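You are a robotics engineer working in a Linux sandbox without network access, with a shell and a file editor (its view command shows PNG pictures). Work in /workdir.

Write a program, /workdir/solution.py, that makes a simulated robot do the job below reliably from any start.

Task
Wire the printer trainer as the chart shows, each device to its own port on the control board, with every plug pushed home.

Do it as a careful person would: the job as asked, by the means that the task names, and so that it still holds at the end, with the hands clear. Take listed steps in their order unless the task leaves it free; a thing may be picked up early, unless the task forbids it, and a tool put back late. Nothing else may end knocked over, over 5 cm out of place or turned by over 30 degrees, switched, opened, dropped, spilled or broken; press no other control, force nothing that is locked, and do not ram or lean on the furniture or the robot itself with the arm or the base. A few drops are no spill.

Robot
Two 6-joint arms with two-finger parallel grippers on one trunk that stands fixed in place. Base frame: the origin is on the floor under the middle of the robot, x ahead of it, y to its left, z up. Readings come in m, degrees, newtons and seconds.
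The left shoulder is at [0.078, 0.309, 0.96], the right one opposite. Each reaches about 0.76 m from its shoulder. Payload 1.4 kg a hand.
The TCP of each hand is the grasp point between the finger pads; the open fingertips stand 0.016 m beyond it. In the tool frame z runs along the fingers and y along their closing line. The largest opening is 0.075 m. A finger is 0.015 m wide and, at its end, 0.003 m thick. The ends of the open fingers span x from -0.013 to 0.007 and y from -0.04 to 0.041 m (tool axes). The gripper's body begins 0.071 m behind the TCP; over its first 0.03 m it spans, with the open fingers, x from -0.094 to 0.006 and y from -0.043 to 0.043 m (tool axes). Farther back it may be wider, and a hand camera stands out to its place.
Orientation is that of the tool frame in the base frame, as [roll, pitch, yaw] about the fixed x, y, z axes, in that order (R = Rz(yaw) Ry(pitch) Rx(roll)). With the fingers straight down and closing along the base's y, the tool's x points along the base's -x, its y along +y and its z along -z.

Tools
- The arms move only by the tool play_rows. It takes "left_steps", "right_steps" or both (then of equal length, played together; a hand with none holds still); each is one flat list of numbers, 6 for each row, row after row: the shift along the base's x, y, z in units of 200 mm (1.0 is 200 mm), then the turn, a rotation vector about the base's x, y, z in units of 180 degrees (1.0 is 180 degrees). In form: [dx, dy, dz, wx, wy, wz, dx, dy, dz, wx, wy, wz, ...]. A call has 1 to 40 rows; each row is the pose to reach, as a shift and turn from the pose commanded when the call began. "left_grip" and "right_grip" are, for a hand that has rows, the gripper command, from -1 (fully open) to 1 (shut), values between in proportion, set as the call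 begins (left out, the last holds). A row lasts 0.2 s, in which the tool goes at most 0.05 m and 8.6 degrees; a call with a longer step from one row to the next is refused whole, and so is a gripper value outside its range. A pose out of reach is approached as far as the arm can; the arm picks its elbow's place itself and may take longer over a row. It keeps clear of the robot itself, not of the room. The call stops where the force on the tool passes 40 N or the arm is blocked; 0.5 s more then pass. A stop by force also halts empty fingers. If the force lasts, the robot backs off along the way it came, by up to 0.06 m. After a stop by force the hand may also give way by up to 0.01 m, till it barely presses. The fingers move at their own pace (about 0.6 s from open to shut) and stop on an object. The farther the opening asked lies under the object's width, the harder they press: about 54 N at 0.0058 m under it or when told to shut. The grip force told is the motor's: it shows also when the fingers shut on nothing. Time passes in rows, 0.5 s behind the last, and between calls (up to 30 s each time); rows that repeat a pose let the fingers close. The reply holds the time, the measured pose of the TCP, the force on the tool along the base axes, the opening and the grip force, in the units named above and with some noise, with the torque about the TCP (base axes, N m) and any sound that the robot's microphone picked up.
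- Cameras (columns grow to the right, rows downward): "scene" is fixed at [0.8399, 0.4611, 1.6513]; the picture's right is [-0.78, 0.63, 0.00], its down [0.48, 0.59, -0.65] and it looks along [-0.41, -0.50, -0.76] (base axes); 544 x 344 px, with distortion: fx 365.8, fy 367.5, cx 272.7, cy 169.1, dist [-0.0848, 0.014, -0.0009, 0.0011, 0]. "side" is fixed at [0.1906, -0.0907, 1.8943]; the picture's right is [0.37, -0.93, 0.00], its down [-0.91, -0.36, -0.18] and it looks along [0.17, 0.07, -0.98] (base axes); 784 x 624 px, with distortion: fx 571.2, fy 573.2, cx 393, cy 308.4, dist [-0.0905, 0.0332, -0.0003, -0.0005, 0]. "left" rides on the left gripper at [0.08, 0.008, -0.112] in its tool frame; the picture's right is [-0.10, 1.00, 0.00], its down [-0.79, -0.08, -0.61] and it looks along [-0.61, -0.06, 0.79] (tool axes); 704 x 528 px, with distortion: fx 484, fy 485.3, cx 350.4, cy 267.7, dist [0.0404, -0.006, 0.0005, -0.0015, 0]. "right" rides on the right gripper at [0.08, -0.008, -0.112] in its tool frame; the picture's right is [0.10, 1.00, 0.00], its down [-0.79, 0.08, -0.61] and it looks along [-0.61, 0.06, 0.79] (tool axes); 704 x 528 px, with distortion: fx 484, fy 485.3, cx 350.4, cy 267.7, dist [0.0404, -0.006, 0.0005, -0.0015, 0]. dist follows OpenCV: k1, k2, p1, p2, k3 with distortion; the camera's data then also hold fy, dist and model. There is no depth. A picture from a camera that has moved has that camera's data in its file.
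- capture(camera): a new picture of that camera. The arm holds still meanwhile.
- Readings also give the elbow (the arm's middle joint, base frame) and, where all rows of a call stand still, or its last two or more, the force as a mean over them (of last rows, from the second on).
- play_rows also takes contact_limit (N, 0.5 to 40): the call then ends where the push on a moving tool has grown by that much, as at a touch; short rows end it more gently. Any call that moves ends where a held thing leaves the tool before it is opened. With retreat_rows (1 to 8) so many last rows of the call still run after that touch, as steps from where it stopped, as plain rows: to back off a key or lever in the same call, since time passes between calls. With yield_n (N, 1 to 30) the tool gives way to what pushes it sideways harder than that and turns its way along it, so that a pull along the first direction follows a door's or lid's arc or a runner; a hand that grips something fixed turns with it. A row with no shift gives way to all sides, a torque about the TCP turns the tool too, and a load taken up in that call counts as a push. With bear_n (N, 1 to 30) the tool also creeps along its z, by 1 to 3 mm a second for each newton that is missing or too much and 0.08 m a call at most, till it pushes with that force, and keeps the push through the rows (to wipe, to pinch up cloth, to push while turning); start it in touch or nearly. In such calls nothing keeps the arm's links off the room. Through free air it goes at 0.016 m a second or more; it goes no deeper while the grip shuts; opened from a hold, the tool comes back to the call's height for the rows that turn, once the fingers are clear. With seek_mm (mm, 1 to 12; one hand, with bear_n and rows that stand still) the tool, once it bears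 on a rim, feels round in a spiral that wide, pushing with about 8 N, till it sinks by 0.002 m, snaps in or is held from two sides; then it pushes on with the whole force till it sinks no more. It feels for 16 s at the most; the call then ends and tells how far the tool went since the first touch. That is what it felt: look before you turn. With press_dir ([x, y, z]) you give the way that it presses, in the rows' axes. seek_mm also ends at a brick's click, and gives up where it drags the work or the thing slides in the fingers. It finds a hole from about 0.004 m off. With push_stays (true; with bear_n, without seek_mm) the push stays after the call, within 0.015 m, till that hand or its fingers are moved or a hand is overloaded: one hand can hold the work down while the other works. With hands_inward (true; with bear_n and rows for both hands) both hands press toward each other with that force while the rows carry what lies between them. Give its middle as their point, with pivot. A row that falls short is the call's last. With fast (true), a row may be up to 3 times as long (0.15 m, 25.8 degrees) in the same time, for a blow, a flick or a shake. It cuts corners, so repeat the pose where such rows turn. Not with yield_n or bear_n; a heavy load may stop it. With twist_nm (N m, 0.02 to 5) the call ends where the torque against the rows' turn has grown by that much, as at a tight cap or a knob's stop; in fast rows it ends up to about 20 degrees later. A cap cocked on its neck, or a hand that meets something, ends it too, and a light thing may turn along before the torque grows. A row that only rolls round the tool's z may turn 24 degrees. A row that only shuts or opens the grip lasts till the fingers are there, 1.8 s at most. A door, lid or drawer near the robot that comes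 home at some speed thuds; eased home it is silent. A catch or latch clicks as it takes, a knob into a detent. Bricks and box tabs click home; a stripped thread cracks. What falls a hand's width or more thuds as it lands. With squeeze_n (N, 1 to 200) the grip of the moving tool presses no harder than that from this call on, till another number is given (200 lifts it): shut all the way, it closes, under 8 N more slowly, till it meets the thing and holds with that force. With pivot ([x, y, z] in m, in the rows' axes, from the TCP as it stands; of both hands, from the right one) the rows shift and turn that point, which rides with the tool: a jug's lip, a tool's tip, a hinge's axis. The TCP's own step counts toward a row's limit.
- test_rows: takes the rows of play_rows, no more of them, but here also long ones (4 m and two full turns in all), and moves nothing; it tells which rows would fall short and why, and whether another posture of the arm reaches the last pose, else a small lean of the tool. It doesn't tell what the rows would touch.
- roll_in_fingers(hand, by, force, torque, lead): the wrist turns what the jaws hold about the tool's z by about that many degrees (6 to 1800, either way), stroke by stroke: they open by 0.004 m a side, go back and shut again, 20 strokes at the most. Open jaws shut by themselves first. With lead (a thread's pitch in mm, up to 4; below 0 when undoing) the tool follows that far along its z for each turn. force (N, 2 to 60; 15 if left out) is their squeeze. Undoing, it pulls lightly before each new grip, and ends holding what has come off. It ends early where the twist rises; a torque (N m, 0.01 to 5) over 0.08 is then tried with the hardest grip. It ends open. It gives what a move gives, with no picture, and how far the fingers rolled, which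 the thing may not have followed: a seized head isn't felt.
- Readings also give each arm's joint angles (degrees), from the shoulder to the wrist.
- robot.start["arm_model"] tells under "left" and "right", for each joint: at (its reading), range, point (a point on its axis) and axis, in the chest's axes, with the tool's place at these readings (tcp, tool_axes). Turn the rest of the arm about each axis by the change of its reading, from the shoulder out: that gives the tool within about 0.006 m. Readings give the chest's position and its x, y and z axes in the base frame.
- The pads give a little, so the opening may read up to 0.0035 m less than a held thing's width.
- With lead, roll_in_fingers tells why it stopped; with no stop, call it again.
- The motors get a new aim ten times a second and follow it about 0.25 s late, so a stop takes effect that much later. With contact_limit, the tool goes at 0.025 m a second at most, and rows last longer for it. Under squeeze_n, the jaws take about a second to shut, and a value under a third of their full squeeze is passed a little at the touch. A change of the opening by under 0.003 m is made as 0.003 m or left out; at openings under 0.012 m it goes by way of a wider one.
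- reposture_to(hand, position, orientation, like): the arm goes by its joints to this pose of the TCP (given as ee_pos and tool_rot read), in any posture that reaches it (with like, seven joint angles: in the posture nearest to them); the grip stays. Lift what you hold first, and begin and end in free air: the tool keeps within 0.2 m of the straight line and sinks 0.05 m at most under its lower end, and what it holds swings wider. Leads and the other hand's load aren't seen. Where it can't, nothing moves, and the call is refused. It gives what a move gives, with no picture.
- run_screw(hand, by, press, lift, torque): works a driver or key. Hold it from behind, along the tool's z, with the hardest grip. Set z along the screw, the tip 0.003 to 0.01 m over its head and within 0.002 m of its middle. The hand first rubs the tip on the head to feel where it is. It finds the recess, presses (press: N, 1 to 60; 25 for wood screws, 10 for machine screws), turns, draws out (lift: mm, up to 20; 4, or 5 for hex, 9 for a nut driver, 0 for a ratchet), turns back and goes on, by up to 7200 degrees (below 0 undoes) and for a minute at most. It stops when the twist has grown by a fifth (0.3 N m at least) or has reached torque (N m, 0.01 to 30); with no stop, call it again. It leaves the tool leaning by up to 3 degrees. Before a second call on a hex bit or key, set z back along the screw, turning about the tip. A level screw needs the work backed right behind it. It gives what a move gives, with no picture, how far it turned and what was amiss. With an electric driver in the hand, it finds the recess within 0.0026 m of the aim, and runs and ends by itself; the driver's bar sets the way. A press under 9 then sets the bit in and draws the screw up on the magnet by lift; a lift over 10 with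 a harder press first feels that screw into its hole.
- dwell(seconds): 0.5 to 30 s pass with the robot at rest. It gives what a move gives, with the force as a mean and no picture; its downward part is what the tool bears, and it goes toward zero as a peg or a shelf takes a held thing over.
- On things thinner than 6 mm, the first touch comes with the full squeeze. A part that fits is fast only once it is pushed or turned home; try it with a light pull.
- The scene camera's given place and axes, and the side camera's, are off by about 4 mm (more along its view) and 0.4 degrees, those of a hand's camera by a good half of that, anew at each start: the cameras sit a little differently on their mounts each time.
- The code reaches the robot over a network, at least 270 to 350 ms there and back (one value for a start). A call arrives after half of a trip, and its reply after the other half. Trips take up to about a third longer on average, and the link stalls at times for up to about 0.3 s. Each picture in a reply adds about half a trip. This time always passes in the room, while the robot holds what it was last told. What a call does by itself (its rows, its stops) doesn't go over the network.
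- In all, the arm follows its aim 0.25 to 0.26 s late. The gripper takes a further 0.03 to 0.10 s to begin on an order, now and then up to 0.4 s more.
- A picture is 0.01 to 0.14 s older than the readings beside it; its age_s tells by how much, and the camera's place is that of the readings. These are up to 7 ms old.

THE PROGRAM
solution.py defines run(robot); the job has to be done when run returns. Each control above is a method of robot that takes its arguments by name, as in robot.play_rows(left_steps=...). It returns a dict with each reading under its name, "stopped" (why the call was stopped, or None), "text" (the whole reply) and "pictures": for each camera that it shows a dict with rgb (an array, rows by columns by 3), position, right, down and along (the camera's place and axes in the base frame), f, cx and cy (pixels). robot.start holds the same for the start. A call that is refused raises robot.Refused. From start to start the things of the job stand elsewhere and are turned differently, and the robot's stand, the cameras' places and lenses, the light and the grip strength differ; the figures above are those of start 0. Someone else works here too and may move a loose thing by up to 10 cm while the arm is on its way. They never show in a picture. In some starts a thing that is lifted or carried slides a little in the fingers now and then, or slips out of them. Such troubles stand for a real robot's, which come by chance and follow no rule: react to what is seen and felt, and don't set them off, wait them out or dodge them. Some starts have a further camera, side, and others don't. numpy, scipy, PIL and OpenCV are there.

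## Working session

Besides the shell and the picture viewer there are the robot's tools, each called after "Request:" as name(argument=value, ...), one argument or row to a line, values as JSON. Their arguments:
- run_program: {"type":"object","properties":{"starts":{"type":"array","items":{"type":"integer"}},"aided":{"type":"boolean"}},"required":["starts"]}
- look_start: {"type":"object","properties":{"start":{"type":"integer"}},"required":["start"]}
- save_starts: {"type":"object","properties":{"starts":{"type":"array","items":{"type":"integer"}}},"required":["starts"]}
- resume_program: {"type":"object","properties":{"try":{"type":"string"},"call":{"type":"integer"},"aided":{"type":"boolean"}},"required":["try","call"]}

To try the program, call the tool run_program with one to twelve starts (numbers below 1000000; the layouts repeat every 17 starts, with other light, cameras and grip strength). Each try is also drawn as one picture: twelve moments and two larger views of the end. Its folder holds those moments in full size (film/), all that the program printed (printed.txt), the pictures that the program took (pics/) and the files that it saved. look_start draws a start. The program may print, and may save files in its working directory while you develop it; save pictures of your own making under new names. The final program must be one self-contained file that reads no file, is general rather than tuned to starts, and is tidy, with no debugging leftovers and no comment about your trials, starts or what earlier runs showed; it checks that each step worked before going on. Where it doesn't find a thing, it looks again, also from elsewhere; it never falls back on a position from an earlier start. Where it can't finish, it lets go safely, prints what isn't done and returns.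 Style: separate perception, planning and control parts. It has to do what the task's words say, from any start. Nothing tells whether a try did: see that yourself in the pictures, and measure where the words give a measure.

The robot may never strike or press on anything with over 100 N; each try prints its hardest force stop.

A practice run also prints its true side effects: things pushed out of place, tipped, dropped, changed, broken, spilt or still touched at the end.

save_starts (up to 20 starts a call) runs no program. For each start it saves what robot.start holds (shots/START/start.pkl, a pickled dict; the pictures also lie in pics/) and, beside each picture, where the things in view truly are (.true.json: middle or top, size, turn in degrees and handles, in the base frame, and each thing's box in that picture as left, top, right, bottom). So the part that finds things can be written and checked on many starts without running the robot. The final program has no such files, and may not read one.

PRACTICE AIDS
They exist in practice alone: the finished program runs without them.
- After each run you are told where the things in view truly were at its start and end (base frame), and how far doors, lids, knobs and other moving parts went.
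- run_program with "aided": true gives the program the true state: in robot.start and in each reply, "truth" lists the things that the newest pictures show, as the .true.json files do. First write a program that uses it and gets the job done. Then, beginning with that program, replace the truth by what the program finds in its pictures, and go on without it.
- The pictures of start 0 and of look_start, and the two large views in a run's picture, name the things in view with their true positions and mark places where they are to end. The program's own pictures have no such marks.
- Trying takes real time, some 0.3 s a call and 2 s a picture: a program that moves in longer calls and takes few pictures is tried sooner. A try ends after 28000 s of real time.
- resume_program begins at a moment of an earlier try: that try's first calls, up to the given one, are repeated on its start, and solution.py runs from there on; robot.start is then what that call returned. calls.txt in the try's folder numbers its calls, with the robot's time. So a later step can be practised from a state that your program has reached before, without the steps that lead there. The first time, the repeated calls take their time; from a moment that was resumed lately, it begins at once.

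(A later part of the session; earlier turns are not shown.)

```bash
cd /workdir; cat src/g_task.py
```

```text
# ========================================================================================== TASK

FREE_HEIGHT, CARRYING_HEIGHT = 0.16, 0.125
MOST_ROUNDS = 70


def bell(points, middle, width):
    """A normal density over the table."""
    return np.exp(-0.5 * (norm((points - middle)[:, :2], axis=1) / width) ** 2) / width ** 2


def wiggle(pushes, across):
    """Forces that push down while they circle."""
    return np.outer(pushes, -UP) + across * level(np.arange(len(pushes)) * np.pi / 3)


class Job:
    """Wires the trainer, one plug a round, with one arm at a time."""

    def __init__(self, robot):
        self.robot, self.scene = robot, Scene()
        self.arms = [Arm(robot, hand) for hand in ('right', 'left')]
        self.arm = None  # the one at work
        self.hold = None  # what it holds
        self.sights = []  # the pictures of this round
        self.before = []  # the loose plugs as they lay when a lead was begun
        self.spent = []  # tool poses from which nothing came since the last plug went home
        self.phantoms = []  # places where a plug seemed to be and was not
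        self.sweeps = 0

    # ------------------------------------------------------------------------------------ getting about

    def relief(self, without=None):
        return self.scene.relief([plug for plug in self.scene.loose if plug is not without])

    def room(self):
        return Room(self.arm.calibration, self.relief())

    def use(self, arm):
        if arm is not self.arm:
            self.park()
            self.arm = arm

    def park(self):
        """Draws the working arm back to its own side."""
        if self.arm is not None:
            side, room = 1 if self.arm.hand == 'left' else -1, self.room()
            postures = grid(side * np.arange(50, -21, -5), [-5], [85], [84], [90], [-20 * side]) * DEG
            free = (room.clearance(self.arm.calibration.tool(postures), FULL_OPENING) > 0) & room.arm_clear(postures)
            self.arm.travel(room.relief, postures[free.argmax()], FREE_HEIGHT, hold=0)
            self.arm = None

    def look(self):
        return self.arm.look(self.scene, self.hold)

    def view(self, spots, earlier, arms=None, facing=UP):
        """Takes the picture that tells most of these spots."""
        relief, plans = self.relief(), []
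        for arm in arms or self.arms:
            posture, worth = plan_view(Room(arm.calibration, relief), arm.blank, spots, earlier, arm.q, facing)
            plans.append((worth * (1 if arm is self.arm else 0.6), arm, posture))
        worth, arm, posture = max(plans, key=lambda plan: plan[0])
        if worth == 0:
            raise Setback('no camera can be brought to bear')
        self.use(arm)
        arm.travel(relief, posture, FREE_HEIGHT)
        if abs(arm.gap - LOOKING_GAP) > 3 * MM:
            arm.jaws(LOOKING_GAP)
        if any('pop' in other.heard for other in self.arms):
            raise Setback('a plug has come out')
        return self.look()

    def bring(self, tool):
        """Carries the held plug to a tool pose, and comes down on it from above."""
        arm = self.arm
        change = offset(tool, arm.tool())
        if norm(change[:2]) < 35 * MM and norm(change[3:]) < 30 * DEG:
            arm.rise(max(change[2], 0) + 8 * MM, hold=0)
            arm.line(shifted(tool, (max(-change[2], 0) + 8 * MM) * UP), hold=0)
        else:
            arm.travel(self.relief(), shifted(tool, 16 * MM * UP), CARRYING_HEIGHT, hold=0)
        arm.line(tool, 5 * MM)
        arm.relax()

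    def crowding(self, points):
        return crowding(self.sights, points)

    # ------------------------------------------------------------------------------------ finding things

    def locate_trainer(self):
        views = [View(picture) for picture in self.robot.start['pictures'].values()]
        for arm, inward in itertools.product(self.arms, (0.3, 0.7, 1.1)):
            if find_trainer(views) is None:
                home, side = arm.q, 1 if arm.hand == 'left' else -1
                arm.follow([np.array([-side * inward, 0, 1.3, 1.3, np.pi / 2, 0])])
                views.append(arm.capture())
                arm.follow([home])
        trainer = find_trainer(views)
        if trainer is None:
            raise Setback('the trainer was not found')
        for arm in self.arms:
            arm.calibration = Calibration(arm.kinematics, trainer, arm.mount)

    def calibrate(self, arm):
        """Looks at the trainer from several sides, so that the arm learns where it truly is."""
        spots, sights = np.array([socket.mouth + 8 * MM * UP for socket in self.scene.sockets]), []
        while arm.calibration.pictures < 4:
            if len(sights) == 10:
                raise Setback(f'the {arm.hand} camera does not make out the trainer')
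            sights.append(self.view(spots, sights, [arm]))
        return [sight for sight in sights if sight.view.registered][1:]

    def locate_chart(self):
        spots, sights = grid([0.19, 0.26], np.linspace(-0.2, 0.2, 9), [0.05]), []
        scene, known = self.scene, self.scene.chart
        for _ in range(4):
            sights.append(self.view(spots, sights, facing=-level(0.0)))
            scene.chart = find_chart(sights)
            if scene.chart is not None:
                return
            scene.chart = known

    def check_sockets(self, sights):
        """Notes which sockets hold a plug, looking again at those that the pictures leave in doubt."""
        for _ in range(6):
            empty = Scene()
            fresh = [Evidence(sight.view, sight.white, empty) for sight in sights]
            unseen = [socket for socket in self.scene.sockets if len(showing_best(fresh, socket.mouth + 10 * MM * UP)) < 2]
            if not unseen:
                break
            sights = sights + [self.view(np.array([socket.mouth + 30 * MM * UP for socket in unseen]), sights)]
        for socket in self.scene.sockets:
            socket.quality = quality = seated_quality(socket, fresh)
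            if quality is not None:
                socket.filled = quality > (0.2 if socket.filled else 0.5)

    def note_plugs(self, colour, places, relief):
        """Finds the loose plugs of a colour in this round's pictures, and forgets those that are gone."""
        open_sockets = sum(not socket.filled and socket.colour == colour for socket in self.scene.sockets)
        plugs = find_plugs(colour, self.sights, places, relief, open_sockets)
        for plug in plugs:
            plug.quality *= 0.5 ** sum(norm(plug.middle() - place) < 12 * MM for place in self.phantoms)

        def settled(old):
            return (any(norm(old.middle() - plug.middle()) < 12 * MM for plug in plugs)
                    or len(showing_best(self.sights, old.middle())) > 1 and norm(places - old.middle(), axis=1).min() < 8 * MM)

        self.scene.loose = [old for old in self.scene.loose if old.colour != colour or not settled(old)] + plugs
        return plugs

    def first_survey(self):
        relief = self.scene.relief()
        places = resting_places(relief, np.array([-0.22, -0.42]), np.array([0.24, 0.42]), 22 * MM)
        for side in (1, -1):
            spots = grid(np.linspace(-0.17, 0.17, 12), side * np.linspace(0.22, 0.31, 4), [8 * MM])
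            for _ in range(3):
                self.sights.append(self.view(spots, self.sights))
        for colour in COLOURS:
            self.note_plugs(colour, places, relief)

    def search(self, colour, sockets, anchor):
        """Looks round for plugs that may go into the sockets; with an anchor, for the other end of its lead."""
        relief, self.sights = self.scene.relief(), []
        places = resting_places(relief, *TABLE, 45 * MM)
        known = sorted((plug for plug in self.scene.loose if plug.colour == colour),
                       key=lambda plug: min(norm(plug.middle() - socket.mouth) for socket in ([anchor] if anchor else sockets)))
        known = [plug for plug in known if norm(plug.middle() - known[0].middle()) < 0.2]
        prior = 0.15 * bell(places, 0 * UP, 0.3) + sum(bell(places, plug.middle(), 0.03) / len(known) for plug in known)
        if anchor is not None:
            prior += 1.5 * bell(places, anchor.mouth, 0.11)
            near = norm(places - anchor.mouth, axis=1) < CABLE_LENGTH + 0.04
            places, prior = places[near], prior[near]
        votes, focus = np.zeros(len(places)), None
        for count in range(1, 13):
            spots = focus.solid() + 6 * MM * UP if focus else draw_spots(places, prior * np.exp(np.clip(4 * votes, -3, 4)))
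            self.sights.append(self.view(spots, self.sights))
            votes += blob_votes(self.sights[-1], colour, places)
            if count > 1:
                plugs = self.note_plugs(colour, places, relief)
                plugs = plugs if anchor is None else self.mates(anchor, plugs, relief, count)
                sure = [plug for plug in plugs if plug.quality > (1.3 if count < 8 else 0.8)
                        and len(showing_best(self.sights, plug.middle())) > 1]
                if sure:
                    return sure
                focus = plugs[0] if plugs and focus is None else None
        raise Setback(f'no loose {colour} plug was found')

    def mates(self, anchor, plugs, relief, views):
        """The plug that is the other end of the lead in the anchor socket, if it can be told yet."""
        loose = sum(not socket.filled and socket.colour == anchor.colour for socket in self.scene.sockets)
        if loose == 1 or not plugs:
            return plugs
        odds = mate_odds(anchor, plugs, self.before, self.sights, relief)
        best, second = np.sort(np.r_[odds, -1])[:-3:-1]
        counted = sum(plug.colour == anchor.colour for plug in self.scene.loose) == loose
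        return [plugs[odds.argmax()]] if best - second > 7 - 0.5 * views - 2 * counted and best > 0 else []

    # ------------------------------------------------------------------------------------ handling a plug

    def bias(self, tools):
        """Cost of trying again what has not worked."""
        return sum(1.5 * np.exp(-(norm(tools[:, :3, 3] - other[:3, 3], axis=1) / 0.025) ** 2
                                - (norm(tools[:, :3, :3] - other[:3, :3], axis=(1, 2)) / 0.6) ** 2) for other in self.spent)

    def choose_grasp(self, plugs, sockets, anchor):
        """The cheapest of the grasps that either arm could make: (arm, plug, grasp)."""
        relief = self.scene.relief()
        for colour in COLOURS:
            places = np.concatenate([resting_places(relief, plug.middle() - 0.06, plug.middle() + 0.06, 30 * MM) for plug in plugs])
            if colour != plugs[0].colour:
                self.note_plugs(colour, places, relief)
        options = []
        for plug, arm in itertools.product(plugs, self.arms):
            course = Trail(plug.frame, plug.colour, self.sights, relief, 0.16).course()
            grasp = self.best_grasp(arm, plug, course, sockets, anchor, self.bias)
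            if grasp is not None:
                options.append((grasp.cost + 0.3 * (arm is not self.arm), arm, plug, grasp))
        if not options:
            raise Setback('no hand can get at the plug')
        return min(options, key=lambda option: option[0])[1:]

    def best_grasp(self, arm, plug, course, sockets, anchor, bias):
        """A grasp by the plug's body or, failing that, by its cable's course."""
        room, rest = Room(arm.calibration, self.relief(plug)), [sight.without([plug]) for sight in self.sights]
        outlook, best = Outlook(room, plug, sockets, anchor), None
        for cable in (None, *cable_stretches(course)):
            grasp = plan_grasp(room, plug, course, outlook, lambda points: crowding(rest, points), bias, cable)
            if grasp is not None and (best is None or grasp.cost < best.cost):
                best = grasp
            if best is not None and best.cost < outlook.relaying + 3:
                break
        return best

    def refind(self, plug, sight):
        """The plug in a picture from close by, where the hand may have pushed it by its cable."""
        sight = sight.without([other for other in self.scene.loose if other is not plug])
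        seen, relief = realign_plug(plug, sight), self.relief(plug)
        if seen.quality > 0.45:
            return seen
        places = resting_places(relief, plug.middle() - 0.08, plug.middle() + 0.08, 30 * MM)
        found = [other for other in find_plugs(plug.colour, [sight], places, relief, 1) if other.quality > seen.quality + 0.2]
        if not found and seen.quality < 0.2:
            self.phantoms.append(plug.middle())
            raise Setback('the plug is not where it was seen')
        return found[0] if found else seen

    def approach(self, plug, grasp, sockets, anchor):
        """Brings the open fingers just over a plug, following it if it shifts; gives the plug and its grasp."""
        arm, room, height = self.arm, Room(self.arm.calibration, self.relief(plug)), 32 * MM
        arm.travel(room.relief, grasp.above(height), FREE_HEIGHT, opening=grasp.opening)
        for _ in range(0 if grasp.by_cable else 7):
            arm.relax()
            seen, now = self.refind(plug, self.look()), arm.tool()
            self.scene.loose[self.scene.loose.index(plug)] = seen
            plug, shift, turned = seen, seen.middle() - plug.middle(), not np.allclose(seen.frame[:3, :3], plug.frame[:3, :3])
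            grasp.tool = shifted(grasp.tool, shift)
            if turned or abs(shift @ now[:3, 1]) > 6 * MM or room.clearance(grasp.tool, grasp.opening) < -3 * MM:
                grasp = self.best_grasp(arm, plug, plug_tail(plug.frame)[None], sockets, anchor,
                                        lambda tools: 2 * norm(tools[:, :3, :3] - now[:3, :3], axis=(1, 2)))
                if grasp is None or norm(offset(grasp.tool, now)[3:]) > 50 * DEG:
                    raise Setback('the plug has turned away')
                height = 22 * MM
                arm.line(shifted(now, max(grasp.tool[2, 3] + height - now[2, 3], 0) * UP), hold=0, opening=grasp.opening)
            elif height < 10 * MM and norm(shift) < 6 * MM:
                return plug, grasp
            else:
                height = 6 * MM
            arm.line(grasp.above(height), 6 * MM)
        if not grasp.by_cable:
            raise Setback('the plug keeps shifting')
        arm.line(grasp.above(6 * MM), 6 * MM)
        return plug, grasp

    def take(self, plug, grasp):
        """Closes the fingers on a plug or its cable and lifts it; tells whether the hold may do for seating it."""
        arm = self.arm
        arm.lower(PINCH, carry(grasp.above(-1.5 * MM), [PINCH])[0], 1.3 * MM, 3, 3)
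        arm.relax()
        arm.jaws(0, 20, 6)
        least, most = (1.5 * MM, 6 * MM) if grasp.by_cable else (10 * MM, np.hypot(plug_width(plug.colour), PLUG_THICKNESS))
        if not least < arm.gap < most:
            arm.jaws(grasp.opening)
            raise Setback('the fingers did not close on the plug')
        self.hold = replace(grasp.hold, gauged=True)
        self.scene.loose.remove(plug)
        arm.rise(0.035, opening=0, squeeze_n=200)
        if grasp.by_cable or self.hold.angle < 0:
            return False
        self.inspect(self.look())
        return True

    def inspect(self, sight, gap=None):
        """Sees how the plug sits in the fingers."""
        arm, hold = self.arm, self.hold
        if arm.gap < PLUG_THICKNESS - 4 * MM:
            raise Setback('the plug has slipped out')
        misfits = abs(arm.gap + PAD_GIVE - np.array([plug_width(hold.colour), PLUG_THICKNESS]))
        hold, quality = follow_hold(replace(hold, sideways=misfits.argmin() == 1), sight, gap)
        self.quality = quality
        if quality < 0.2 or hold.angle < SEATING_RANGE[1] and misfits.min() > 1.2 * MM:
            raise Setback('the plug does not sit well in the fingers')
        self.hold = hold

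    def gauge(self, floor):
        """Sets the nose down on the floor below it, which tells how far the plug stands out of the fingers."""
        arm, nose = self.arm, corners(*nose_box(self.hold.colour))
        if not (arm.sink(carry(arm.tool(), [self.hold.tip()])[0, 2] - floor + 14 * MM) or arm.sink(16 * MM)):
            raise Setback('the plug met no ground')
        sight = self.look()
        arm.unload()
        if carry(sight.view.tool, finger_points(arm.gap, FINGERTIPS, 4))[:, 2].min() < floor + 1.5 * MM:
            raise Setback('the plug is too deep in the fingers')
        self.inspect(sight, lambda frames: carry(frames, nose)[..., 2].min(1) - floor + 1 * MM)

    def pivot(self, sockets, anchor):
        """Tips the plug in the fingers by pushing its nose against an edge of the trainer."""
        arm, room = self.arm, self.room()
        start = arm.tool()[:3, 3]
        cost, socket, angle = plan_tipping(room, self.hold, sockets, start)
        more, wall = plan_pivot(room, self.hold, angle, start, socket, anchor, self.crowding, self.bias)
        if not np.isfinite(cost + more) or self.hold.angle > 105 * DEG:
            raise Setback('this hand cannot get the plug to its socket')
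        self.spent.append(wall.cornered(self.hold, self.hold.angle, tipping_lean(self.hold.angle, self.hold.angle)))
        self.bring(shifted(self.spent[-1], wall.normal * 9 * MM + 7 * MM * UP))
        self.inspect(self.look())
        felt = self.feel_corner(wall)
        if felt is not None:
            arm.jaws(0, 1, 4)
            try:
                self.swivel(felt, angle)
            finally:
                arm.jaws(0)
        arm.line(shifted(arm.tool(), wall.normal * 18 * MM + 6 * MM * UP), hold=1)
        if felt is not None:
            self.gauge(wall.foot[2])

    def feel_corner(self, wall):
        """Sets the nose down and slides it up to a wall; gives the wall as it was felt, or None if it was missed."""
        arm, hold = self.arm, self.hold
        goal = wall.cornered(hold, hold.angle, tipping_lean(hold.angle, hold.angle))
        apart, above, force = np.array([[9, 9, 9, 5, 0, 0, 0], [3, 0, -3, -3, -3, -5, -8], [0, 0, 0, 1, 2.5, 3.5, 3.5]])
        arm.shove(shifted(goal, (np.outer(apart, wall.normal) + np.outer(above, UP)) * MM), hold.tip(), np.outer(force, -wall.normal))
        apart, above = wall.gaps(arm.tool(), hold, hold.angle)
        if abs(apart) > 10 * MM or abs(above - 1 * MM) > 7 * MM:
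            return None
        return replace(wall, foot=wall.foot + apart * wall.normal + above * UP)

    def swivel(self, wall, goal):
        """Pushes the lightly held plug's nose against the wall, stroke by stroke, till the plug is at an angle.

        Each stroke slides the nose up the wall, which helps it round, and then sets it down again.  The wrist is
        a soft spring: what a stroke falls short tells how much force was missing.
        """
        arm, hold, angle = self.arm, self.hold, self.hold.angle
        angles, lifts = np.arange(angle + 15 * DEG, goal - 30 * DEG, -DEG), np.array([0, 1, 2, 2.5, 2.5, -2, -5]) * MM
        for stage, force in ((goal + 22 * DEG, 4.0), (goal, 2.2)):
            for _ in range(7):
                if angle < stage + 3 * DEG:
                    break
                steps = np.linspace(angle, max(angle - 12 * DEG, stage), 4)[[0, 1, 2, 3, 3, 3, 3]]
                tools = wall.cornered(hold, steps, tipping_lean(hold.angle, steps))
                arm.shove(shifted(tools, np.outer(lifts, UP)), self.hold.tip(), -force * wall.normal)
                angle = angles[abs(wall.gaps(arm.tool(), hold, angles)[0]).argmin()]
                self.hold = hold.turned(angle)
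                force = np.clip(force + WRIST_RATE * 24 * MM * (angle - steps[-1]), 1, 6)

    def insert(self, sockets, anchor):
        """Tries to push the plug home; gives the socket that it went into, or None if it has to be tipped anew."""
        arm, room, missed = self.arm, self.room(), []
        for _ in range(8):
            if not self.hold.gauged and self.hold.angle < SEATING_RANGE[1] + 8 * DEG:
                tool, floor = plan_touch(room, self.hold, arm.tool(), anchor, self.crowding, self.bias)
                self.spent.append(tool)
                self.bring(shifted(tool, 10 * MM * UP))
                self.gauge(floor)
            if self.hold.angle > SEATING_RANGE[1] + 4 * DEG * bool(missed):
                return None
            if self.hold.angle < SEATING_RANGE[0]:
                raise Setback('the plug is tipped too far to be seen well')
            cost, socket, seat = plan_seat(room, self.hold, sockets, arm.tool()[:3, 3], missed[1:])
            if not np.isfinite(cost):
                raise Setback('this hand cannot get the plug to its socket')
            if len(missed) > 1:
                self.sweep(seat)
            self.bring(shifted(Entry(self.hold, seat).landing, 5 * MM * UP))
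            self.inspect(self.look())
            if not self.hold.gauged:
                continue
            entered = False
            arm.hears('snap')
            with suppress(Setback):  # a stop on force is as good an end of a push as any
                entered = self.enter(socket, Entry(self.hold, seat))
                if entered:
                    self.push_home(socket)
            arm.unload()
            if arm.hears('snap'):
                return socket
            missed.append(seat)
            self.hold.gauged = entered and len(missed) % 2 == 1
        raise Setback('the plug does not go in')

    def sweep(self, seat):
        """Brushes the nose over a mouth, to clear it of any cable."""
        self.sweeps += 1
        ends = plan_sweep(self.room(), self.hold, seat, self.sweeps)
        if ends is not None:
            self.bring(ends[0])
            self.arm.shove(nudged(ends[0], np.outer(np.arange(1, 8) / 7, offset(ends[1], ends[0]))), PINCH, 0 * UP)

    def enter(self, socket, entry):
        """Sets the nose's corner into the mouth, draws it into the hole's corner and stands the plug up there."""
        arm = self.arm
        arm.lower(entry.corner, carry(entry.landing, [entry.corner])[0], 0.8 * MM, 3, beyond=0.3 * DEG)
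        arm.press(arm.q, entry.corner, np.outer([0, 0, 0, 1, 2, 3, 3.2], entry.way) - 3.5 * UP)
        off = (carry(arm.tool(), [entry.corner]) - carry(entry.tools[0], [entry.corner]))[0]
        if abs(off).max() > 7 * MM:
            return False
        tools = shifted(entry.tools[1:], off - np.outer(np.linspace(1, 3.5, 6), MM * UP))
        arm.shove(tools, entry.corner, np.outer(np.linspace(2.6, 1, 6), entry.way) - 5 * UP)
        return abs(self.tip_from(socket)[:2]).max() < 4.5 * MM

    def tip_from(self, socket):
        return carry(self.arm.tool(), [self.hold.tip()])[0] - socket.mouth

    def push_home(self, socket):
        """Presses the plug down with a wiggle until it snaps; once more, after letting it settle in looser fingers."""
        arm, tip = self.arm, self.hold.tip()
        for settle in (False, True):
            if settle:
                arm.play(arm.q, hold=2)
                arm.jaws(0, 1, 4)
                try:
                    arm.press(arm.q, tip, wiggle([2] * 7, 2))
                finally:
                    arm.jaws(0)
            touching, sunk = arm.q, self.tip_from(socket)[2]
            for pushes in ([5, 7, 8, 9, 10, 11, 12], [14, 16, 18, 20, 22, 24, 26, 28, 28], [12, 3]):
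                arm.press(touching, tip, wiggle(pushes, 2 * (pushes[-1] > 3)))
                off = self.tip_from(socket)
                if 'snap' in arm.heard or abs(off[:2]).max() > 4 * MM + 0.2 * MM * pushes[-1] or off[2] < sunk - 14 * MM:
                    return
            if off[2] > sunk - 0.8 * MM and sunk > -1 * MM:
                return

    def let_go(self):
        width, self.hold = self.arm.gap, None
        self.arm.jaws(max(width + 8 * MM, 18 * MM))
        self.arm.rise(0.04, 10 * MM, hold=0)

    def lay_down(self, sockets, anchor):
        """Lays the held plug where it can be taken well next time."""
        arm, room, hold = self.arm, self.room(), self.hold
        start, rooms = arm.tool()[:3, 3], [Room(other.calibration, room.relief) for other in self.arms]
        aimed = pinched(hold.colour, 75 * DEG, hold.sideways)
        takers = [taker for taker in rooms if np.isfinite(plan_tipping(taker, aimed, sockets, start)[0])]
        tool = plan_rest(room, hold, start, takers, sockets, anchor, self.crowding, self.bias)
        if tool is not None and arm.gap > 1.5 * MM:
            self.spent.append(tool)
            with suppress(Setback):
                arm.travel(room.relief, shifted(tool, 8 * MM * UP), CARRYING_HEIGHT)
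                arm.sink(11 * MM)
            arm.unload()
        self.scene.loose.append(Plug(hold.colour, arm.tool() @ hold.frame()))
        self.let_go()

    # ------------------------------------------------------------------------------------ the rounds

    def next_task(self):
        """The sockets that the next plug may go into, and the socket that holds its lead's other end, if any."""
        for pair in self.scene.connections:
            if pair[0].filled != pair[1].filled:
                empty, anchor = sorted(pair, key=lambda socket: socket.filled)
                return [empty], anchor
        ports = [port for port, _ in self.scene.connections if not port.filled]
        return [port for port in ports if port.colour == ports[0].colour], None

    def round(self, sockets, anchor):
        """Finds a plug, takes it, and pushes it home or else lays it down somewhere better."""
        if anchor is None and sockets[0].colour != 'black':
            self.locate_chart()
        arm, plug, grasp = self.choose_grasp(self.search(sockets[0].colour, sockets, anchor), sockets, anchor)
        if anchor is None:
            self.before = [other for other in self.scene.loose if other.colour == plug.colour and other is not plug]
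        self.use(arm)
        self.spent.append(grasp.tool)
        plug, grasp = self.approach(plug, grasp, sockets, anchor)
        try:
            for _ in range(4 * self.take(plug, grasp)):
                socket = self.insert(sockets, anchor)
                if socket is not None:
                    socket.filled, self.spent, self.phantoms = True, [], []
                    self.let_go()
                    return
                self.pivot(sockets, anchor)
        finally:
            if self.hold is not None:
                self.lay_down(sockets, anchor)

    def prepare(self):
        self.sights = []
        for arm in self.arms:
            self.sights += self.calibrate(arm)
        self.locate_chart()
        self.check_sockets(self.sights)
        self.first_survey()

    def work(self):
        self.locate_trainer()
        prepared = checked = False
        for _ in range(MOST_ROUNDS):
            try:
                checked &= not any([arm.hears('pop') for arm in self.arms])
                if not prepared:
                    self.prepare()
                    prepared = checked = True
                if not checked or not self.next_task()[0]:
                    self.check_sockets([])
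                    checked = True
                sockets, anchor = self.next_task()
                if not sockets:
                    return
                self.round(sockets, anchor)
            except Setback as setback:
                print(f'Trying again, as {setback}.')

    def finish(self):
        if self.hold is not None:
            self.let_go()
        self.park()


def run(robot):
    job = Job(robot)
    for step in (job.work, job.finish):
        try:
            step()
        except (Setback, robot.Refused) as setback:
            print(f'Stopped, as {setback}.')
    missing = [socket.name for socket in job.scene.sockets if not socket.filled]
    print('Not done: no plug in ' + ', '.join(missing) + '.' if missing else 'All plugs are home.')
```

```bash
cd /workdir; cat src/e_planning.py
```

```text
# ====================================================================================== PLANNING
# ---------------------------------------------------------------------------------------- free room

PARTITION = -0.56  # the hands keep left of this y
HAND_BULK = np.r_[grid(np.linspace(-94, 6, 6), np.linspace(-43, 43, 5), [-71]), grid([-94, 6], [-43, 0, 43], [-101]),
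                  grid([64, 96], [-22, 0, 22], [-96, -128]), grid([-100, -44, 12], [-55, 0, 55], [-140, -210])] * MM
PALM, CAMERA = np.array([[[-94, -43, -250], [6, 43, -71]], [[0, -22, -250], [96, 22, -96]]]) * MM
FINGERTIPS, FINGER_SHANKS = np.array([16, 9, 2]) * MM, np.array([-6, -14, -26, -40, -55]) * MM
LOOKING_GAP = 13 * MM  # hides little of a picture and cannot pinch a cable


def finger_points(gap, heights, count):
    """Points on both faces of both fingers, at these values of the tool's z."""
    thick, back = (np.interp(-heights, -FINGER[:, 0], FINGER[:, k]) for k in (1, 2))
    return np.concatenate([np.c_[FINGER_EDGE + part * (back - FINGER_EDGE), side * (gap / 2 + face * thick), heights]
                           for part, side, face in grid(np.linspace(0, 1, count), [-1, 1], [0, 1])])


class Room:
    """Where one arm can go."""

    def __init__(self, calibration, relief):
        self.calibration, self.relief = calibration, relief

    def clearance(self, tools, gap):
        """How far the hand could sink from these poses."""
        bulk = carry(tools, HAND_BULK)
        heights = [self.relief.clearance(carry(tools, finger_points(gap, FINGERTIPS, 4)), 2 * MM).min(-1),
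                   self.relief.clearance(carry(tools, finger_points(gap, FINGER_SHANKS, 6)), 4 * MM).min(-1) - 2 * MM,
                   self.relief.clearance(bulk, 12 * MM).min(-1) - 10 * MM]
        return np.where(bulk[..., 1].min(-1) > PARTITION, np.min(heights, 0), -1)

    def arm_clear(self, q):
        joints = carry(inv(self.calibration.place()), self.calibration.kinematics.skeleton(q)[..., 1:, :])
        return ((joints[..., 1] > PARTITION + 0.04) & (self.relief.clearance(joints, 0.05) > 0.05)).all(-1)

    def strain(self, tools):
        """Cost of tool poses: it grows toward the joints' limits, and is infinite out of reach."""
        q = self.calibration.posture(tools)
        reached, q = ~np.isnan(q[..., 0]), np.nan_to_num(q)
        low, high = self.calibration.kinematics.limits
        spare = np.minimum(np.minimum(q - low, high - q).min(-1), (q[..., 2] - 20 * DEG) / 2)
        return np.where(reached & self.arm_clear(q), 1.5 * ramp(spare, 16 * DEG, 3 * DEG) ** 2, np.inf)

    def hidden(self, tools, points):
        """Whether something stands between the hand's camera and each point."""
        ways = unit((tools @ self.calibration.mount())[:, :3, 3] - points)
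        line = points[:, None] + ways[:, None] * np.arange(24, 80, 5)[:, None] * MM
        return self.relief.clearance(line, 4 * MM).min(1) < 0


# ---------------------------------------------------------------------------------------- paths

def bent(kinematics, q, places):
    """Postures near q with the pinch at these places; the tool tilts only where a joint has no more travel."""
    low, high = kinematics.limits + [[2 * DEG], [-2 * DEG]]
    low[2] = 20 * DEG
    goal, weights = pose(places, kinematics.forward(q)[:, :3, :3]), np.repeat([1, 0.04], 3)
    for _ in range(12):
        miss = offset(goal, kinematics.forward(q) @ pose(PINCH)) * weights
        slope, free = kinematics.jacobian(q, PINCH) * weights[:, None], np.ones(q.shape, bool)
        for _ in range(2):
            moving = np.swapaxes(slope, 1, 2) * free[..., None]
            step = np.linalg.solve(moving @ np.swapaxes(moving, 1, 2) + 1e-5 * np.eye(6), moving @ miss[..., None])[..., 0]
            free &= ~((q <= low) & (step < 0) | (q >= high) & (step > 0))
        q = np.clip(q + step / np.maximum(abs(step).max(1, keepdims=True) / 0.25, 1), low, high)
    return q


def plan_path(room, start, goal, height, gap):
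    """Postures that lead straight up to a height, across, and straight down to the goal."""
    kinematics, trainer = room.calibration.kinematics, room.calibration.place()
    ends = (kinematics.forward(np.array([start, goal])) @ pose(PINCH))[:, :3, 3]
    middle = carry(inv(trainer), ends).mean(0)
    options = []
    for extra, detour in ((0, 0), (0, 0.08), (0.04, 0.04), (0.04, 0.16), (0.1, 0.1), (0.1, 0.24)):
        tops = np.maximum(ends, [-9, -9, TABLE_HEIGHT + height + extra])
        places, progress = [], []
        for end, top, part in zip(ends, tops, (0, 1)):
            count = int(np.ceil((top - end)[2] / 0.022))
            places.append(np.linspace(end, top, count + 1)[1:])
            progress.append(np.full(count, part))
        count = 1 + int(max(norm(tops[1] - tops[0]) / 0.036, abs(goal - start).max() / 0.11))
        parts = np.arange(1, count + 1) / count
        aside = trainer[:3, :3] @ unit(([-0.3, 0, 0] - middle) * [1, 1, 0]) * detour
        across = tops[0] + np.outer(parts, tops[1] - tops[0]) + np.outer(np.sin(parts * np.pi), aside)
        places = np.r_[places[0], across, places[1][-2::-1]]
        progress = np.r_[progress[0], parts, progress[1][1:]]
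        path = bent(kinematics, start + np.outer(progress, goal - start), places)
        crossing = path[(progress > 0) & (progress < 1)]
        free = (room.clearance(room.calibration.tool(crossing), gap) * room.arm_clear(crossing)).min() if count > 1 else 1
        options.append((free, path))
        if free > 0.03:
            break
    free, path = max(options, key=lambda option: option[0])
    if free <= 0:
        raise Setback('there is no clear way for the hand')
    return np.r_[path[abs(path - goal).max(1) > 0.3 * DEG], [goal]]


# ---------------------------------------------------------------------------------------- views

VIEWPOINTS = grid(np.arange(-0.2, 0.21, 0.05), np.arange(-0.45, 0.46, 0.05), [0.14, 0.19],
                  np.arange(-120, 121, 30) * DEG, np.array([-35, -12, 8, 28]) * DEG)


def plan_view(room, blank, spots, earlier, posture, facing=UP):
    """The posture whose picture tells most of the spots that the earlier ones have not; also its worth.

    blank is a view of this arm's camera, with the fingers masked; the spots are best seen from where they are facing.
    """
    tools = pose(VIEWPOINTS[:, :3], hand_turn(*VIEWPOINTS[:, 3:].T))
    tools = tools[norm(VIEWPOINTS[:, :2] - np.median(spots[:, :2], 0), axis=1) < 0.4]
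    tools = tools[room.strain(tools) < 1]
    tools = tools[room.clearance(tools, LOOKING_GAP) > 0.045]
    if not len(tools):
        return None, 0.0
    cameras = tools @ room.calibration.mount()
    middle = cv2.erode(packed(blank.clear), np.ones((41, 41), np.uint8))
    toward = cameras[:, None, :3, 3] - spots
    ways = unit(toward)
    worth = sample(middle, blank.pixels(carry(inv(cameras), spots))) * (0.25 / norm(toward, axis=-1)) ** 1.3
    worth *= ramp(ways @ facing, 0.2, 0.8)
    for reach in (15 * MM, 35 * MM):
        worth *= np.where(room.relief.clearance(spots + reach * ways) > 0, 1, 0.3)
    for sight in earlier:
        angle = np.arccos(np.clip((ways * unit(sight.eye - spots)).sum(-1), -1, 1))
        worth *= np.where(sight.shows(spots), 0.8 * ramp(angle, 3 * DEG, 45 * DEG), 1)
    landmarks = np.array([socket.mouth for pair in make_connections() for socket in pair] + list(corners(*PLATE)[1::2]))
    shown = sample(middle, blank.pixels(carry(inv(cameras), landmarks))).sum(1)
    postures = room.calibration.posture(tools)
    worth = worth.mean(1) * (0.6 + 0.4 * ramp(shown, 0, 4)) * np.exp(-0.08 * abs(postures - posture).max(1))
    return postures[worth.argmax()], worth.max()


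def draw_spots(places, weights, count=100):
    """Places drawn evenly by their weights."""
    total = np.cumsum(weights)
    return places[np.searchsorted(total, (np.arange(count) + 0.5) / count * total[-1])]


# ---------------------------------------------------------------------------------------- seats

SEATING_ANGLES, SEATING_RANGE = np.array([18, 24, 30]) * DEG, np.array([8, 36]) * DEG


def pinched(colour, angle, sideways):
    """A hold as it is aimed for."""
    return Hold(colour, PINCH + 4.5 * MM * about(1, angle)[:, 2], angle, sideways)


class Entry:
    """How a held plug goes into its seat corner first, which finds the hole from millimetres away."""

    def __init__(self, hold, seat):
        upright = shifted(seat @ inv(hold.frame()), NOSE_LENGTH * UP)
        ahead = unit(upright[:3, 0] * [1, 1, 0]) * (-1 if hold.angle > 5 * DEG else 1)
        aside = np.cross(UP, ahead)
        ways = np.array([ahead, aside * np.sign(aside @ [-1, -0.1, 0])])
        halves = abs(ways @ seat[:3, :3]) @ nose_box(hold.colour)[1]
        corner = pose(seat[:3, 3] + halves @ ways)
        tilts = np.outer(np.linspace(1, 0, 7), np.arcsin(0.9 * MM / halves) @ np.cross(UP, ways))
        self.tools = corner @ pose(turn=rotation(tilts)) @ inv(corner) @ upright  # as it is stood up on the corner
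        self.corner = (inv(upright) @ corner)[:3, 3]  # in the tool frame
        self.way = ways.sum(0)  # from the hole's middle to that corner
        self.landing = shifted(self.tools[0], -np.minimum(halves + 0.3 * MM, 4.5 * MM) @ ways)


def plan_seat(room, hold, sockets, start, shunned=()):
    """The best way to push a held plug into one of the sockets: (cost, socket, the plug's pose there)."""
    options = list(itertools.product(sockets, (np.pi / 2, -np.pi / 2)))
    seats = np.array([seated(*option) for option in options])
    tools = seats @ inv(hold.frame())
    landings = np.array([Entry(hold, seat).landing for seat in seats])
    costs = room.strain(tools) + room.strain(shifted(landings, 0.025 * UP)) + 12 * norm(seats[:, :3, 3] - start, axis=1)
    costs += np.where(np.minimum(*room.clearance(np.array([tools, landings]), hold.width())) > 0, 0, np.inf)
    costs += 0.8 * room.hidden(landings, seats[:, :3, 3])
    costs += [0.7 * sum(np.allclose(seat, other) for other in shunned) for seat in seats]
    return costs.min(), options[costs.argmin()][0], seats[costs.argmin()]


def plan_sweep(room, hold, seat, count):
    """Two tool poses between which the held plug's nose brushes over a mouth; the way differs with the count."""
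    upright = shifted(seat @ inv(hold.frame()), (NOSE_LENGTH + 1.5 * MM) * UP)
    ways = level(np.roll([0, 90, 180, 270, 45, 225, 135, 315], -count) * DEG)
    ends = shifted(np.broadcast_to(upright, (2, 8, 4, 4)), np.array([-ways, ways]) * 17 * MM)
    usable = (np.isfinite(room.strain(ends)) & (room.clearance(ends, hold.width()) > 0)).all(0)
    return ends[:, usable.argmax()] if usable.any() else None


def plan_tipping(room, hold, sockets, start):
    """To which angle a held plug had best be tipped: (cost of seating it then, socket, angle)."""
    plans = [plan_seat(room, hold.turned(angle), sockets, start) for angle in SEATING_ANGLES]
    costs = np.array([plan[0] for plan in plans]) + [0.3, 0, 0.5]
    best = costs.argmin()
    return costs[best] + np.minimum(costs - min(costs[best], 99), 1.5).mean(), plans[best][1], SEATING_ANGLES[best]


# ---------------------------------------------------------------------------------------- pivots

TETHER = 0.235  # how far a plug may be taken from the socket that holds its lead's other end


def plug_outline(colour):
    """Points along the long edges of a plug's nose and the front of its body."""
    return np.concatenate([grid(*box.T[:2], heights * MM) for box, heights in
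                           ((nose_box(colour), np.arange(0, 9)), (body_box(colour), np.arange(-10, 1)))])


@dataclass
class Wall:
    """A spot on an upright edge of the plate or the board; fields may hold many."""
    foot: np.ndarray
    normal: np.ndarray
    height: np.ndarray
    heading: np.ndarray  # of the hand that pushes a plug against it

    def __getitem__(self, index):
        return Wall(self.foot[index], self.normal[index], self.height[index], self.heading[index])

    def gaps(self, tools, hold, angle):
        """How far the held plug, swivelled to an angle, is from this wall and from the floor."""
        frames = tools @ hold.frame(np.multiply.outer(angle - hold.angle, [0, 0, 0, 1]))
        points = carry(frames, plug_outline(hold.colour)) - self.foot[..., None, :]
        lowest = points[..., 2].min(-1)
        below_top = points[..., 2] < (lowest + self.height)[..., None]
        return np.where(below_top, (points * self.normal[..., None, :]).sum(-1), np.inf).min(-1), lowest

    def cornered(self, hold, angle, lean):
        """Tool poses with the held plug, swivelled to an angle, touching both this wall and the floor."""
        tools, way = pose(self.foot, hand_turn(self.heading, lean)), level(self.heading)
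        apart, above = self.gaps(tools, hold, angle)
        return shifted(tools, -way * (apart / (way * self.normal).sum(-1))[..., None] - above[..., None] * UP)


def tipping_lean(start, angle):
    """The hand's lean when a plug has been tipped from one angle to another: first the plug stands up, then the hand."""
    return np.maximum(-np.clip(start - 42 * DEG, 0, 35 * DEG), np.minimum(26 * DEG - angle, 10 * DEG))


def make_walls():
    rows = []
    for box in (PLATE, BOARD):
        (near, right, floor), (far, left, top) = box
        xs, ys = np.arange(near + 15 * MM, far - 14 * MM, 15 * MM), np.arange(right + 15 * MM, left - 14 * MM, 15 * MM)
        rows += [grid(x, y, [floor], [way], [top - floor], np.array([-15, 0, 15]) * DEG)
                 for x, y, way in ((xs, [left], np.pi / 2), (xs, [right], -np.pi / 2), ([far], ys, 0))]
    rows = np.vstack(rows)
    return Wall(rows[:, :3], level(rows[:, 3]), rows[:, 4], rows[:, 3] + rows[:, 5])


WALLS = make_walls()


def plan_pivot(room, hold, angle, start, socket, anchor, crowding, bias):
    """The best spot for tipping a held plug to an angle on its way to a socket: (cost, wall)."""
    ways = level(WALLS.heading)
    first, last = (WALLS.cornered(hold, stage, tipping_lean(hold.angle, stage)) for stage in (hold.angle, angle))
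    first, last = shifted(first, ways * 6 * MM + 2 * MM * UP), shifted(last, ways * -3 * MM + 1 * MM * UP)
    costs = room.strain(first) + room.strain(last) + bias(first) + 20 * (1 - (ways * WALLS.normal).sum(1))
    costs += 8 * norm(WALLS.foot - start, axis=1) + 2 * norm(WALLS.foot - socket.mouth, axis=1) + 0.5 * (WALLS.foot[:, 2] > 0)
    if anchor is not None:
        span = norm((WALLS.foot + ways * 25 * MM - anchor.mouth)[:, :2], axis=1)
        costs += np.where(span < TETHER + 0.02, 2 * ramp(span, TETHER - 0.04, TETHER + 0.02), np.inf)
    usable = np.flatnonzero(np.isfinite(costs))
    walls = WALLS[usable]
    run_up = walls.foot[:, None] + (grid(np.arange(8, 40, 6), [-8, 0, 8], [3]) * MM) @ np.swapaxes(about(2, walls.heading), 1, 2)
    tail = carry(first[usable] @ hold.frame(), corners(*body_box(hold.colour)))
    free = np.min([room.clearance(first[usable], hold.width()), room.clearance(last[usable], hold.width()),
                   room.relief.clearance(run_up[:, 3:9]).min(1), room.relief.clearance(tail, 2 * MM).min(1) + 10 * MM], 0)
    costs[usable] += np.where(free > 1 * MM, ramp(free, 3 * MM, 1 * MM) + 3 * crowding(run_up).mean(1), np.inf)
    return costs.min(), WALLS[costs.argmin()]


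# ---------------------------------------------------------------------------------------- grasps

RELAYING_COST = 6.0  # of having to lay a plug down elsewhere and take it anew


@dataclass
class Grasp:
    tool: np.ndarray
    hold: Hold
    opening: float
    cost: float
    by_cable: bool

    def above(self, height):
        """The tool's pose before it, drawn back as steeply as the fingers' plane allows."""
        return shifted(self.tool, height * unit(UP - self.tool[2, 1] * self.tool[:3, 1]))


class Outlook:
    """What it will cost one arm to get a plug into one of the sockets, by how it has taken hold of it."""
    ANGLES = np.array([15, 23, 31]) * DEG

    def __init__(self, room, plug, sockets, anchor):
        start = plug.middle()
        self.relaying = RELAYING_COST + 12 * min(norm(socket.mouth - start) for socket in sockets)
        self.direct, self.pivoted = {}, {}
        for sideways in (False, True):
            seats = [plan_seat(room, pinched(plug.colour, angle, sideways), sockets, start) for angle in self.ANGLES]
            self.direct[sideways] = np.array([seat[0] for seat in seats]) + [0.8, 0.5, 0.8]
            hold = pinched(plug.colour, 75 * DEG, sideways)
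            cost, socket, angle = plan_tipping(room, hold, sockets, start)
            more, _ = plan_pivot(room, hold, angle, start, socket, anchor, lambda points: 0 * points[..., 0], lambda tools: 0)
            self.pivoted[sideways] = cost + 0.3 + 0.7 * more

    def cost(self, angle, sideways):
        nearest = abs(angle[:, None] - self.ANGLES).argmin(1)
        direct = np.where(sideways, self.direct[True][nearest], self.direct[False][nearest])
        pivoted = np.where(sideways, self.pivoted[True], self.pivoted[False]) + 1.5 * ramp(angle, 75 * DEG, 100 * DEG)
        costs = np.select([angle < 12 * DEG, angle < 33 * DEG, angle < 100 * DEG], [np.inf, direct, pivoted], np.inf)
        return np.minimum(costs, self.relaying + ramp(abs(abs(angle) - 75 * DEG), 15 * DEG, 75 * DEG))


def hand_turns(frame):
    """Ways of holding the hand over a long thing with this pose; also their leans and rolls."""
    flat = frame[:3, 2] if abs(frame[2, 2]) < 0.85 else frame[:3, 0]
    lattice = grid(bearing(flat) + np.arange(0, 360, 12) * DEG, np.arange(-35, 36, 10) * DEG, np.arange(-30, 31, 15) * DEG)
    return hand_turn(*lattice.T), lattice[:, 1], lattice[:, 2]


def brushing(tools, gap, course):
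    """How surely the hand, coming down to these poses, would push a plug away by its cable (0 to 1)."""
    points = (course[:, None] - np.arange(0, 0.05, 0.008)[:, None] * UP).reshape(-1, 3)
    local = carry(inv(tools), points)
    x, y, z = np.moveaxis(local, -1, 0)
    thick, back = (np.interp(-z, -FINGER[:, 0], FINGER[:, k]) for k in (1, 2))
    across = abs(y) - gap / 2
    depths = [np.min([FINGER[0, 0] - z, FINGER_EDGE - x, x - back, across, thick - across], 0) + 2 * MM]
    depths += [np.minimum(local - low, high - local).min(-1) + 8 * MM for low, high in (PALM, CAMERA)]
    touch = ramp(np.max(depths, 0), -3 * MM, 3 * MM) * (1 + ramp(np.max(depths[1:], 0), 10 * MM, 50 * MM))
    return (touch.reshape(len(tools), len(course), -1).max(2) * np.exp(-np.arange(len(course)) * Trail.STEP / 0.3)).max(1)


def plan_grasp(room, plug, course, outlook, crowding, bias, cable=None):
    """The best grasp of a plug by its body, or by the stretch of its cable with the given pose; else None.

    bias(tools) adds costs of the caller's own.
    """
    frame = plug.frame if cable is None else cable
    turns, leans, rolls = hand_turns(frame)
    axes = np.swapaxes(turns, 1, 2) @ frame[:3, :3]
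    skew, faces = np.arcsin(np.minimum(abs(axes[:, 1, 2]), 1)), abs(axes[:, 1, :2])
    angle, sideways = np.arctan2(axes[:, 0, 2], axes[:, 2, 2]), faces[:, 0] > faces[:, 1]
    # A plug that is twisted till the fingers meet it across its diagonal jams there.
    diagonal = np.arctan2(PLUG_THICKNESS, plug_width(plug.colour))
    twist = np.arctan2(faces.min(1), faces.max(1)) / np.where(sideways, np.pi / 2 - diagonal, diagonal) * (cable is None)
    if cable is None:
        middle, width, depth = plug.middle(), plug_width(plug.colour), 7.5 * MM
        tools = pose(middle, turns) @ pose(-PINCH - 4.5 * MM * about(1, angle)[..., 2])
        costs = outlook.cost(angle, sideways) + 0.5 * sideways
    else:
        width, depth = 2 * CABLE_RADIUS, 9 * MM
        tools = pose(cable[:3, 3], turns) @ pose([2 * MM, 0, -6 * MM])
        costs = outlook.relaying + 1.5 + 30 * norm(cable[:3, 3] - plug.middle()) + ramp(abs(abs(angle) - 80 * DEG), 0, 60 * DEG)
    costs = costs + (skew / (20 * DEG)) ** 2 + (twist / 0.5) ** 2 + abs(rolls) + 0.3 * abs(leans - 15 * DEG)
    usable = np.flatnonzero((skew < 27 * DEG) & (twist < 0.75))
    costs[usable] += room.strain(tools[usable])
    usable = usable[np.isfinite(costs[usable])]
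    grasps = []
    spans = abs(axes[usable, 1]) @ [PLUG_THICKNESS, width, BODY_LENGTH / 2] if cable is None else width
    for opening in width + np.array([24, 16, 9]) * MM if len(usable) else ():
        extra = 2 * ramp((opening - spans) / 2, 10 * MM, 1 * MM) ** 2
        lift = np.maximum(1 * MM - np.minimum(*(room.clearance(tools[usable], gap) for gap in (opening, width + 3 * MM))), 0)
        lifted = shifted(tools[usable], lift[:, None] * UP)
        swept = np.concatenate([finger_points(gap, FINGERTIPS, 3) for gap in np.linspace(opening, width + 6 * MM, 3)])
        total = (costs[usable] + extra + np.where(lift < depth, 1.5 * ramp(lift, depth - 4 * MM, depth), np.inf)
                 + room.strain(shifted(lifted, [0, 0, 0.035])) + 4 * crowding(carry(lifted, swept)).mean(1) + bias(lifted)
                 + 2.5 * brushing(lifted, opening, course))
        best, index = total.argmin(), usable[total.argmin()]
        hold = Hold(plug.colour, carry(inv(lifted[best]), [plug.middle()])[0] * [1, 0, 1], angle[index], bool(sideways[index]))
        grasps.append(Grasp(lifted[best], hold, opening, total[best], cable is not None))
    return min((grasp for grasp in grasps if np.isfinite(grasp.cost)), key=lambda grasp: grasp.cost, default=None)


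def cable_stretches(course):
    """Poses of stretches of a cable near its plug, with z toward the plug."""
    if len(course) < 18:
        return []
    ways = unit(course[:-2] - course[2:])
    return pose(course[1:-1], plug_turn(bearing(ways), np.arcsin(-ways[:, 2])))[[1, 3, 5, 8, 11, 15]]


# ---------------------------------------------------------------------------------------- places to set a plug down

def plan_touch(room, hold, tool, anchor, crowding, bias):
    """The tool's pose, turned as it is, with the held plug's nose on a bare flat spot nearby; also the spot's height."""
    tip = carry(tool, [hold.tip()])[0]
    spots = grid(np.arange(-0.2, 0.15, 0.008), np.arange(-0.32, 0.32, 0.008), [0])
    spots[:, 2] = -room.relief.clearance(spots)
    rings = spots[:, None] + np.concatenate([level(np.arange(8) * np.pi / 4) * radius for radius in (6 * MM, 14 * MM)])
    bare = (abs(room.relief.clearance(rings)).max(1) < 1 * MM) & (~within(spots, PLATE) | (spots[:, 0] < 0))
    if anchor is not None:
        bare &= norm((spots - anchor.mouth)[:, :2], axis=1) < TETHER + 0.03
    spots, rings = spots[bare], rings[bare]
    tools = shifted(pose(spots - tip) @ tool, 1 * MM * UP)
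    fingers = carry(tools, finger_points(hold.width(), FINGERTIPS, 4))[..., 2].min(1) - spots[:, 2]
    costs = room.strain(tools) + 12 * norm(spots - tip, axis=1) + 5 * crowding(rings + 2 * MM * UP).mean(1) + bias(tools)
    costs += np.where(room.clearance(tools, hold.width()) > fingers - 1 * MM, 0, np.inf)
    if not np.isfinite(costs).any():
        raise Setback('there is no bare spot to gauge the plug on')
    return tools[costs.argmin()], spots[costs.argmin(), 2]


def plan_rest(room, hold, start, takers, sockets, anchor, crowding, bias):
    """The tool's pose for laying a held plug where one of the takers (rooms) can grasp it well; else None."""
    spots = grid(np.arange(-0.172, 0.17, 0.02), np.arange(-0.38, 0.39, 0.02), [0])
    floors = -room.relief.clearance(spots)
    flat = (-room.relief.clearance(spots, 16 * MM) < floors + 1 * MM) & (floors < BOARD[1, 2] + 1 * MM)
    spots = spots + (floors + PLUG_THICKNESS / 2 + 1 * MM)[:, None] * UP
    costs = (6 * norm(spots - start, axis=1) + 6 * np.min([norm(spots - socket.mouth, axis=1) for socket in sockets], 0)
             + 4 * crowding(spots[:, None] + grid(*[np.arange(-24, 25, 8)] * 2, [-4]) * MM).mean(1)
             + 2.5 * ramp(spots[:, 0], -0.12, -0.18) + 1.5 * ~within(spots, PLATE, 15 * MM) * within(spots, PLATE))
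    if anchor is not None:
        flat &= norm((spots - anchor.mouth)[:, :2], axis=1) < TETHER + 0.03
    index, directions = grid(np.flatnonzero(flat), np.arange(0, 360, 20) * DEG).T
    spots, costs, ways = spots[index.astype(int)], costs[index.astype(int)], level(directions)
    if anchor is None:
        loop = spots[:, None] + grid([-0.1, -0.17], [-0.045, 0.045], [0]) @ np.swapaxes(about(2, directions), 1, 2)
        costs += (3 * ~within(loop, TABLE) + 0.8 * within(loop, PLATE) + 3 * (room.relief.clearance(loop, 0.02) < -0.07)).sum(1)
    else:
        costs += 1 - (ways * unit(spots - anchor.mouth)).sum(1)
    lean = np.clip(np.sign(hold.angle) * np.pi / 2 - hold.angle, -35 * DEG, 25 * DEG)
    tools = pose(spots, hand_turn(directions + np.pi * (hold.angle > 0), lean)) @ pose(-hold.middle)
    costs += room.strain(tools) + bias(tools)
    usable = np.argsort(costs)[:min(np.isfinite(costs).sum(), 3500)]
    if not len(usable):
        return None
    tools, spots, directions = tools[usable], spots[usable], directions[usable]
    solid = Plug(hold.colour, hold.frame()).solid()
    lift = 1 * MM - np.minimum(room.clearance(tools, 28 * MM), room.relief.clearance(carry(tools, solid)).min(1))
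    costs = costs[usable] + 150 * np.maximum(lift, 0)
    grasps = pose(spots + 2 * MM * UP, hand_turn(directions + np.pi + np.array([[-20], [0], [20]]) * DEG, 5 * DEG)) @ pose(-PINCH)
    if takers:
        costs += np.min([2 * np.minimum(taker.strain(grasps) + 9 * (taker.clearance(grasps, 32 * MM) < -2 * MM), 1.5).sum(0)
                         for taker in takers], 0)
    return shifted(tools[costs.argmin()], max(lift[costs.argmin()], 0) * UP)
```

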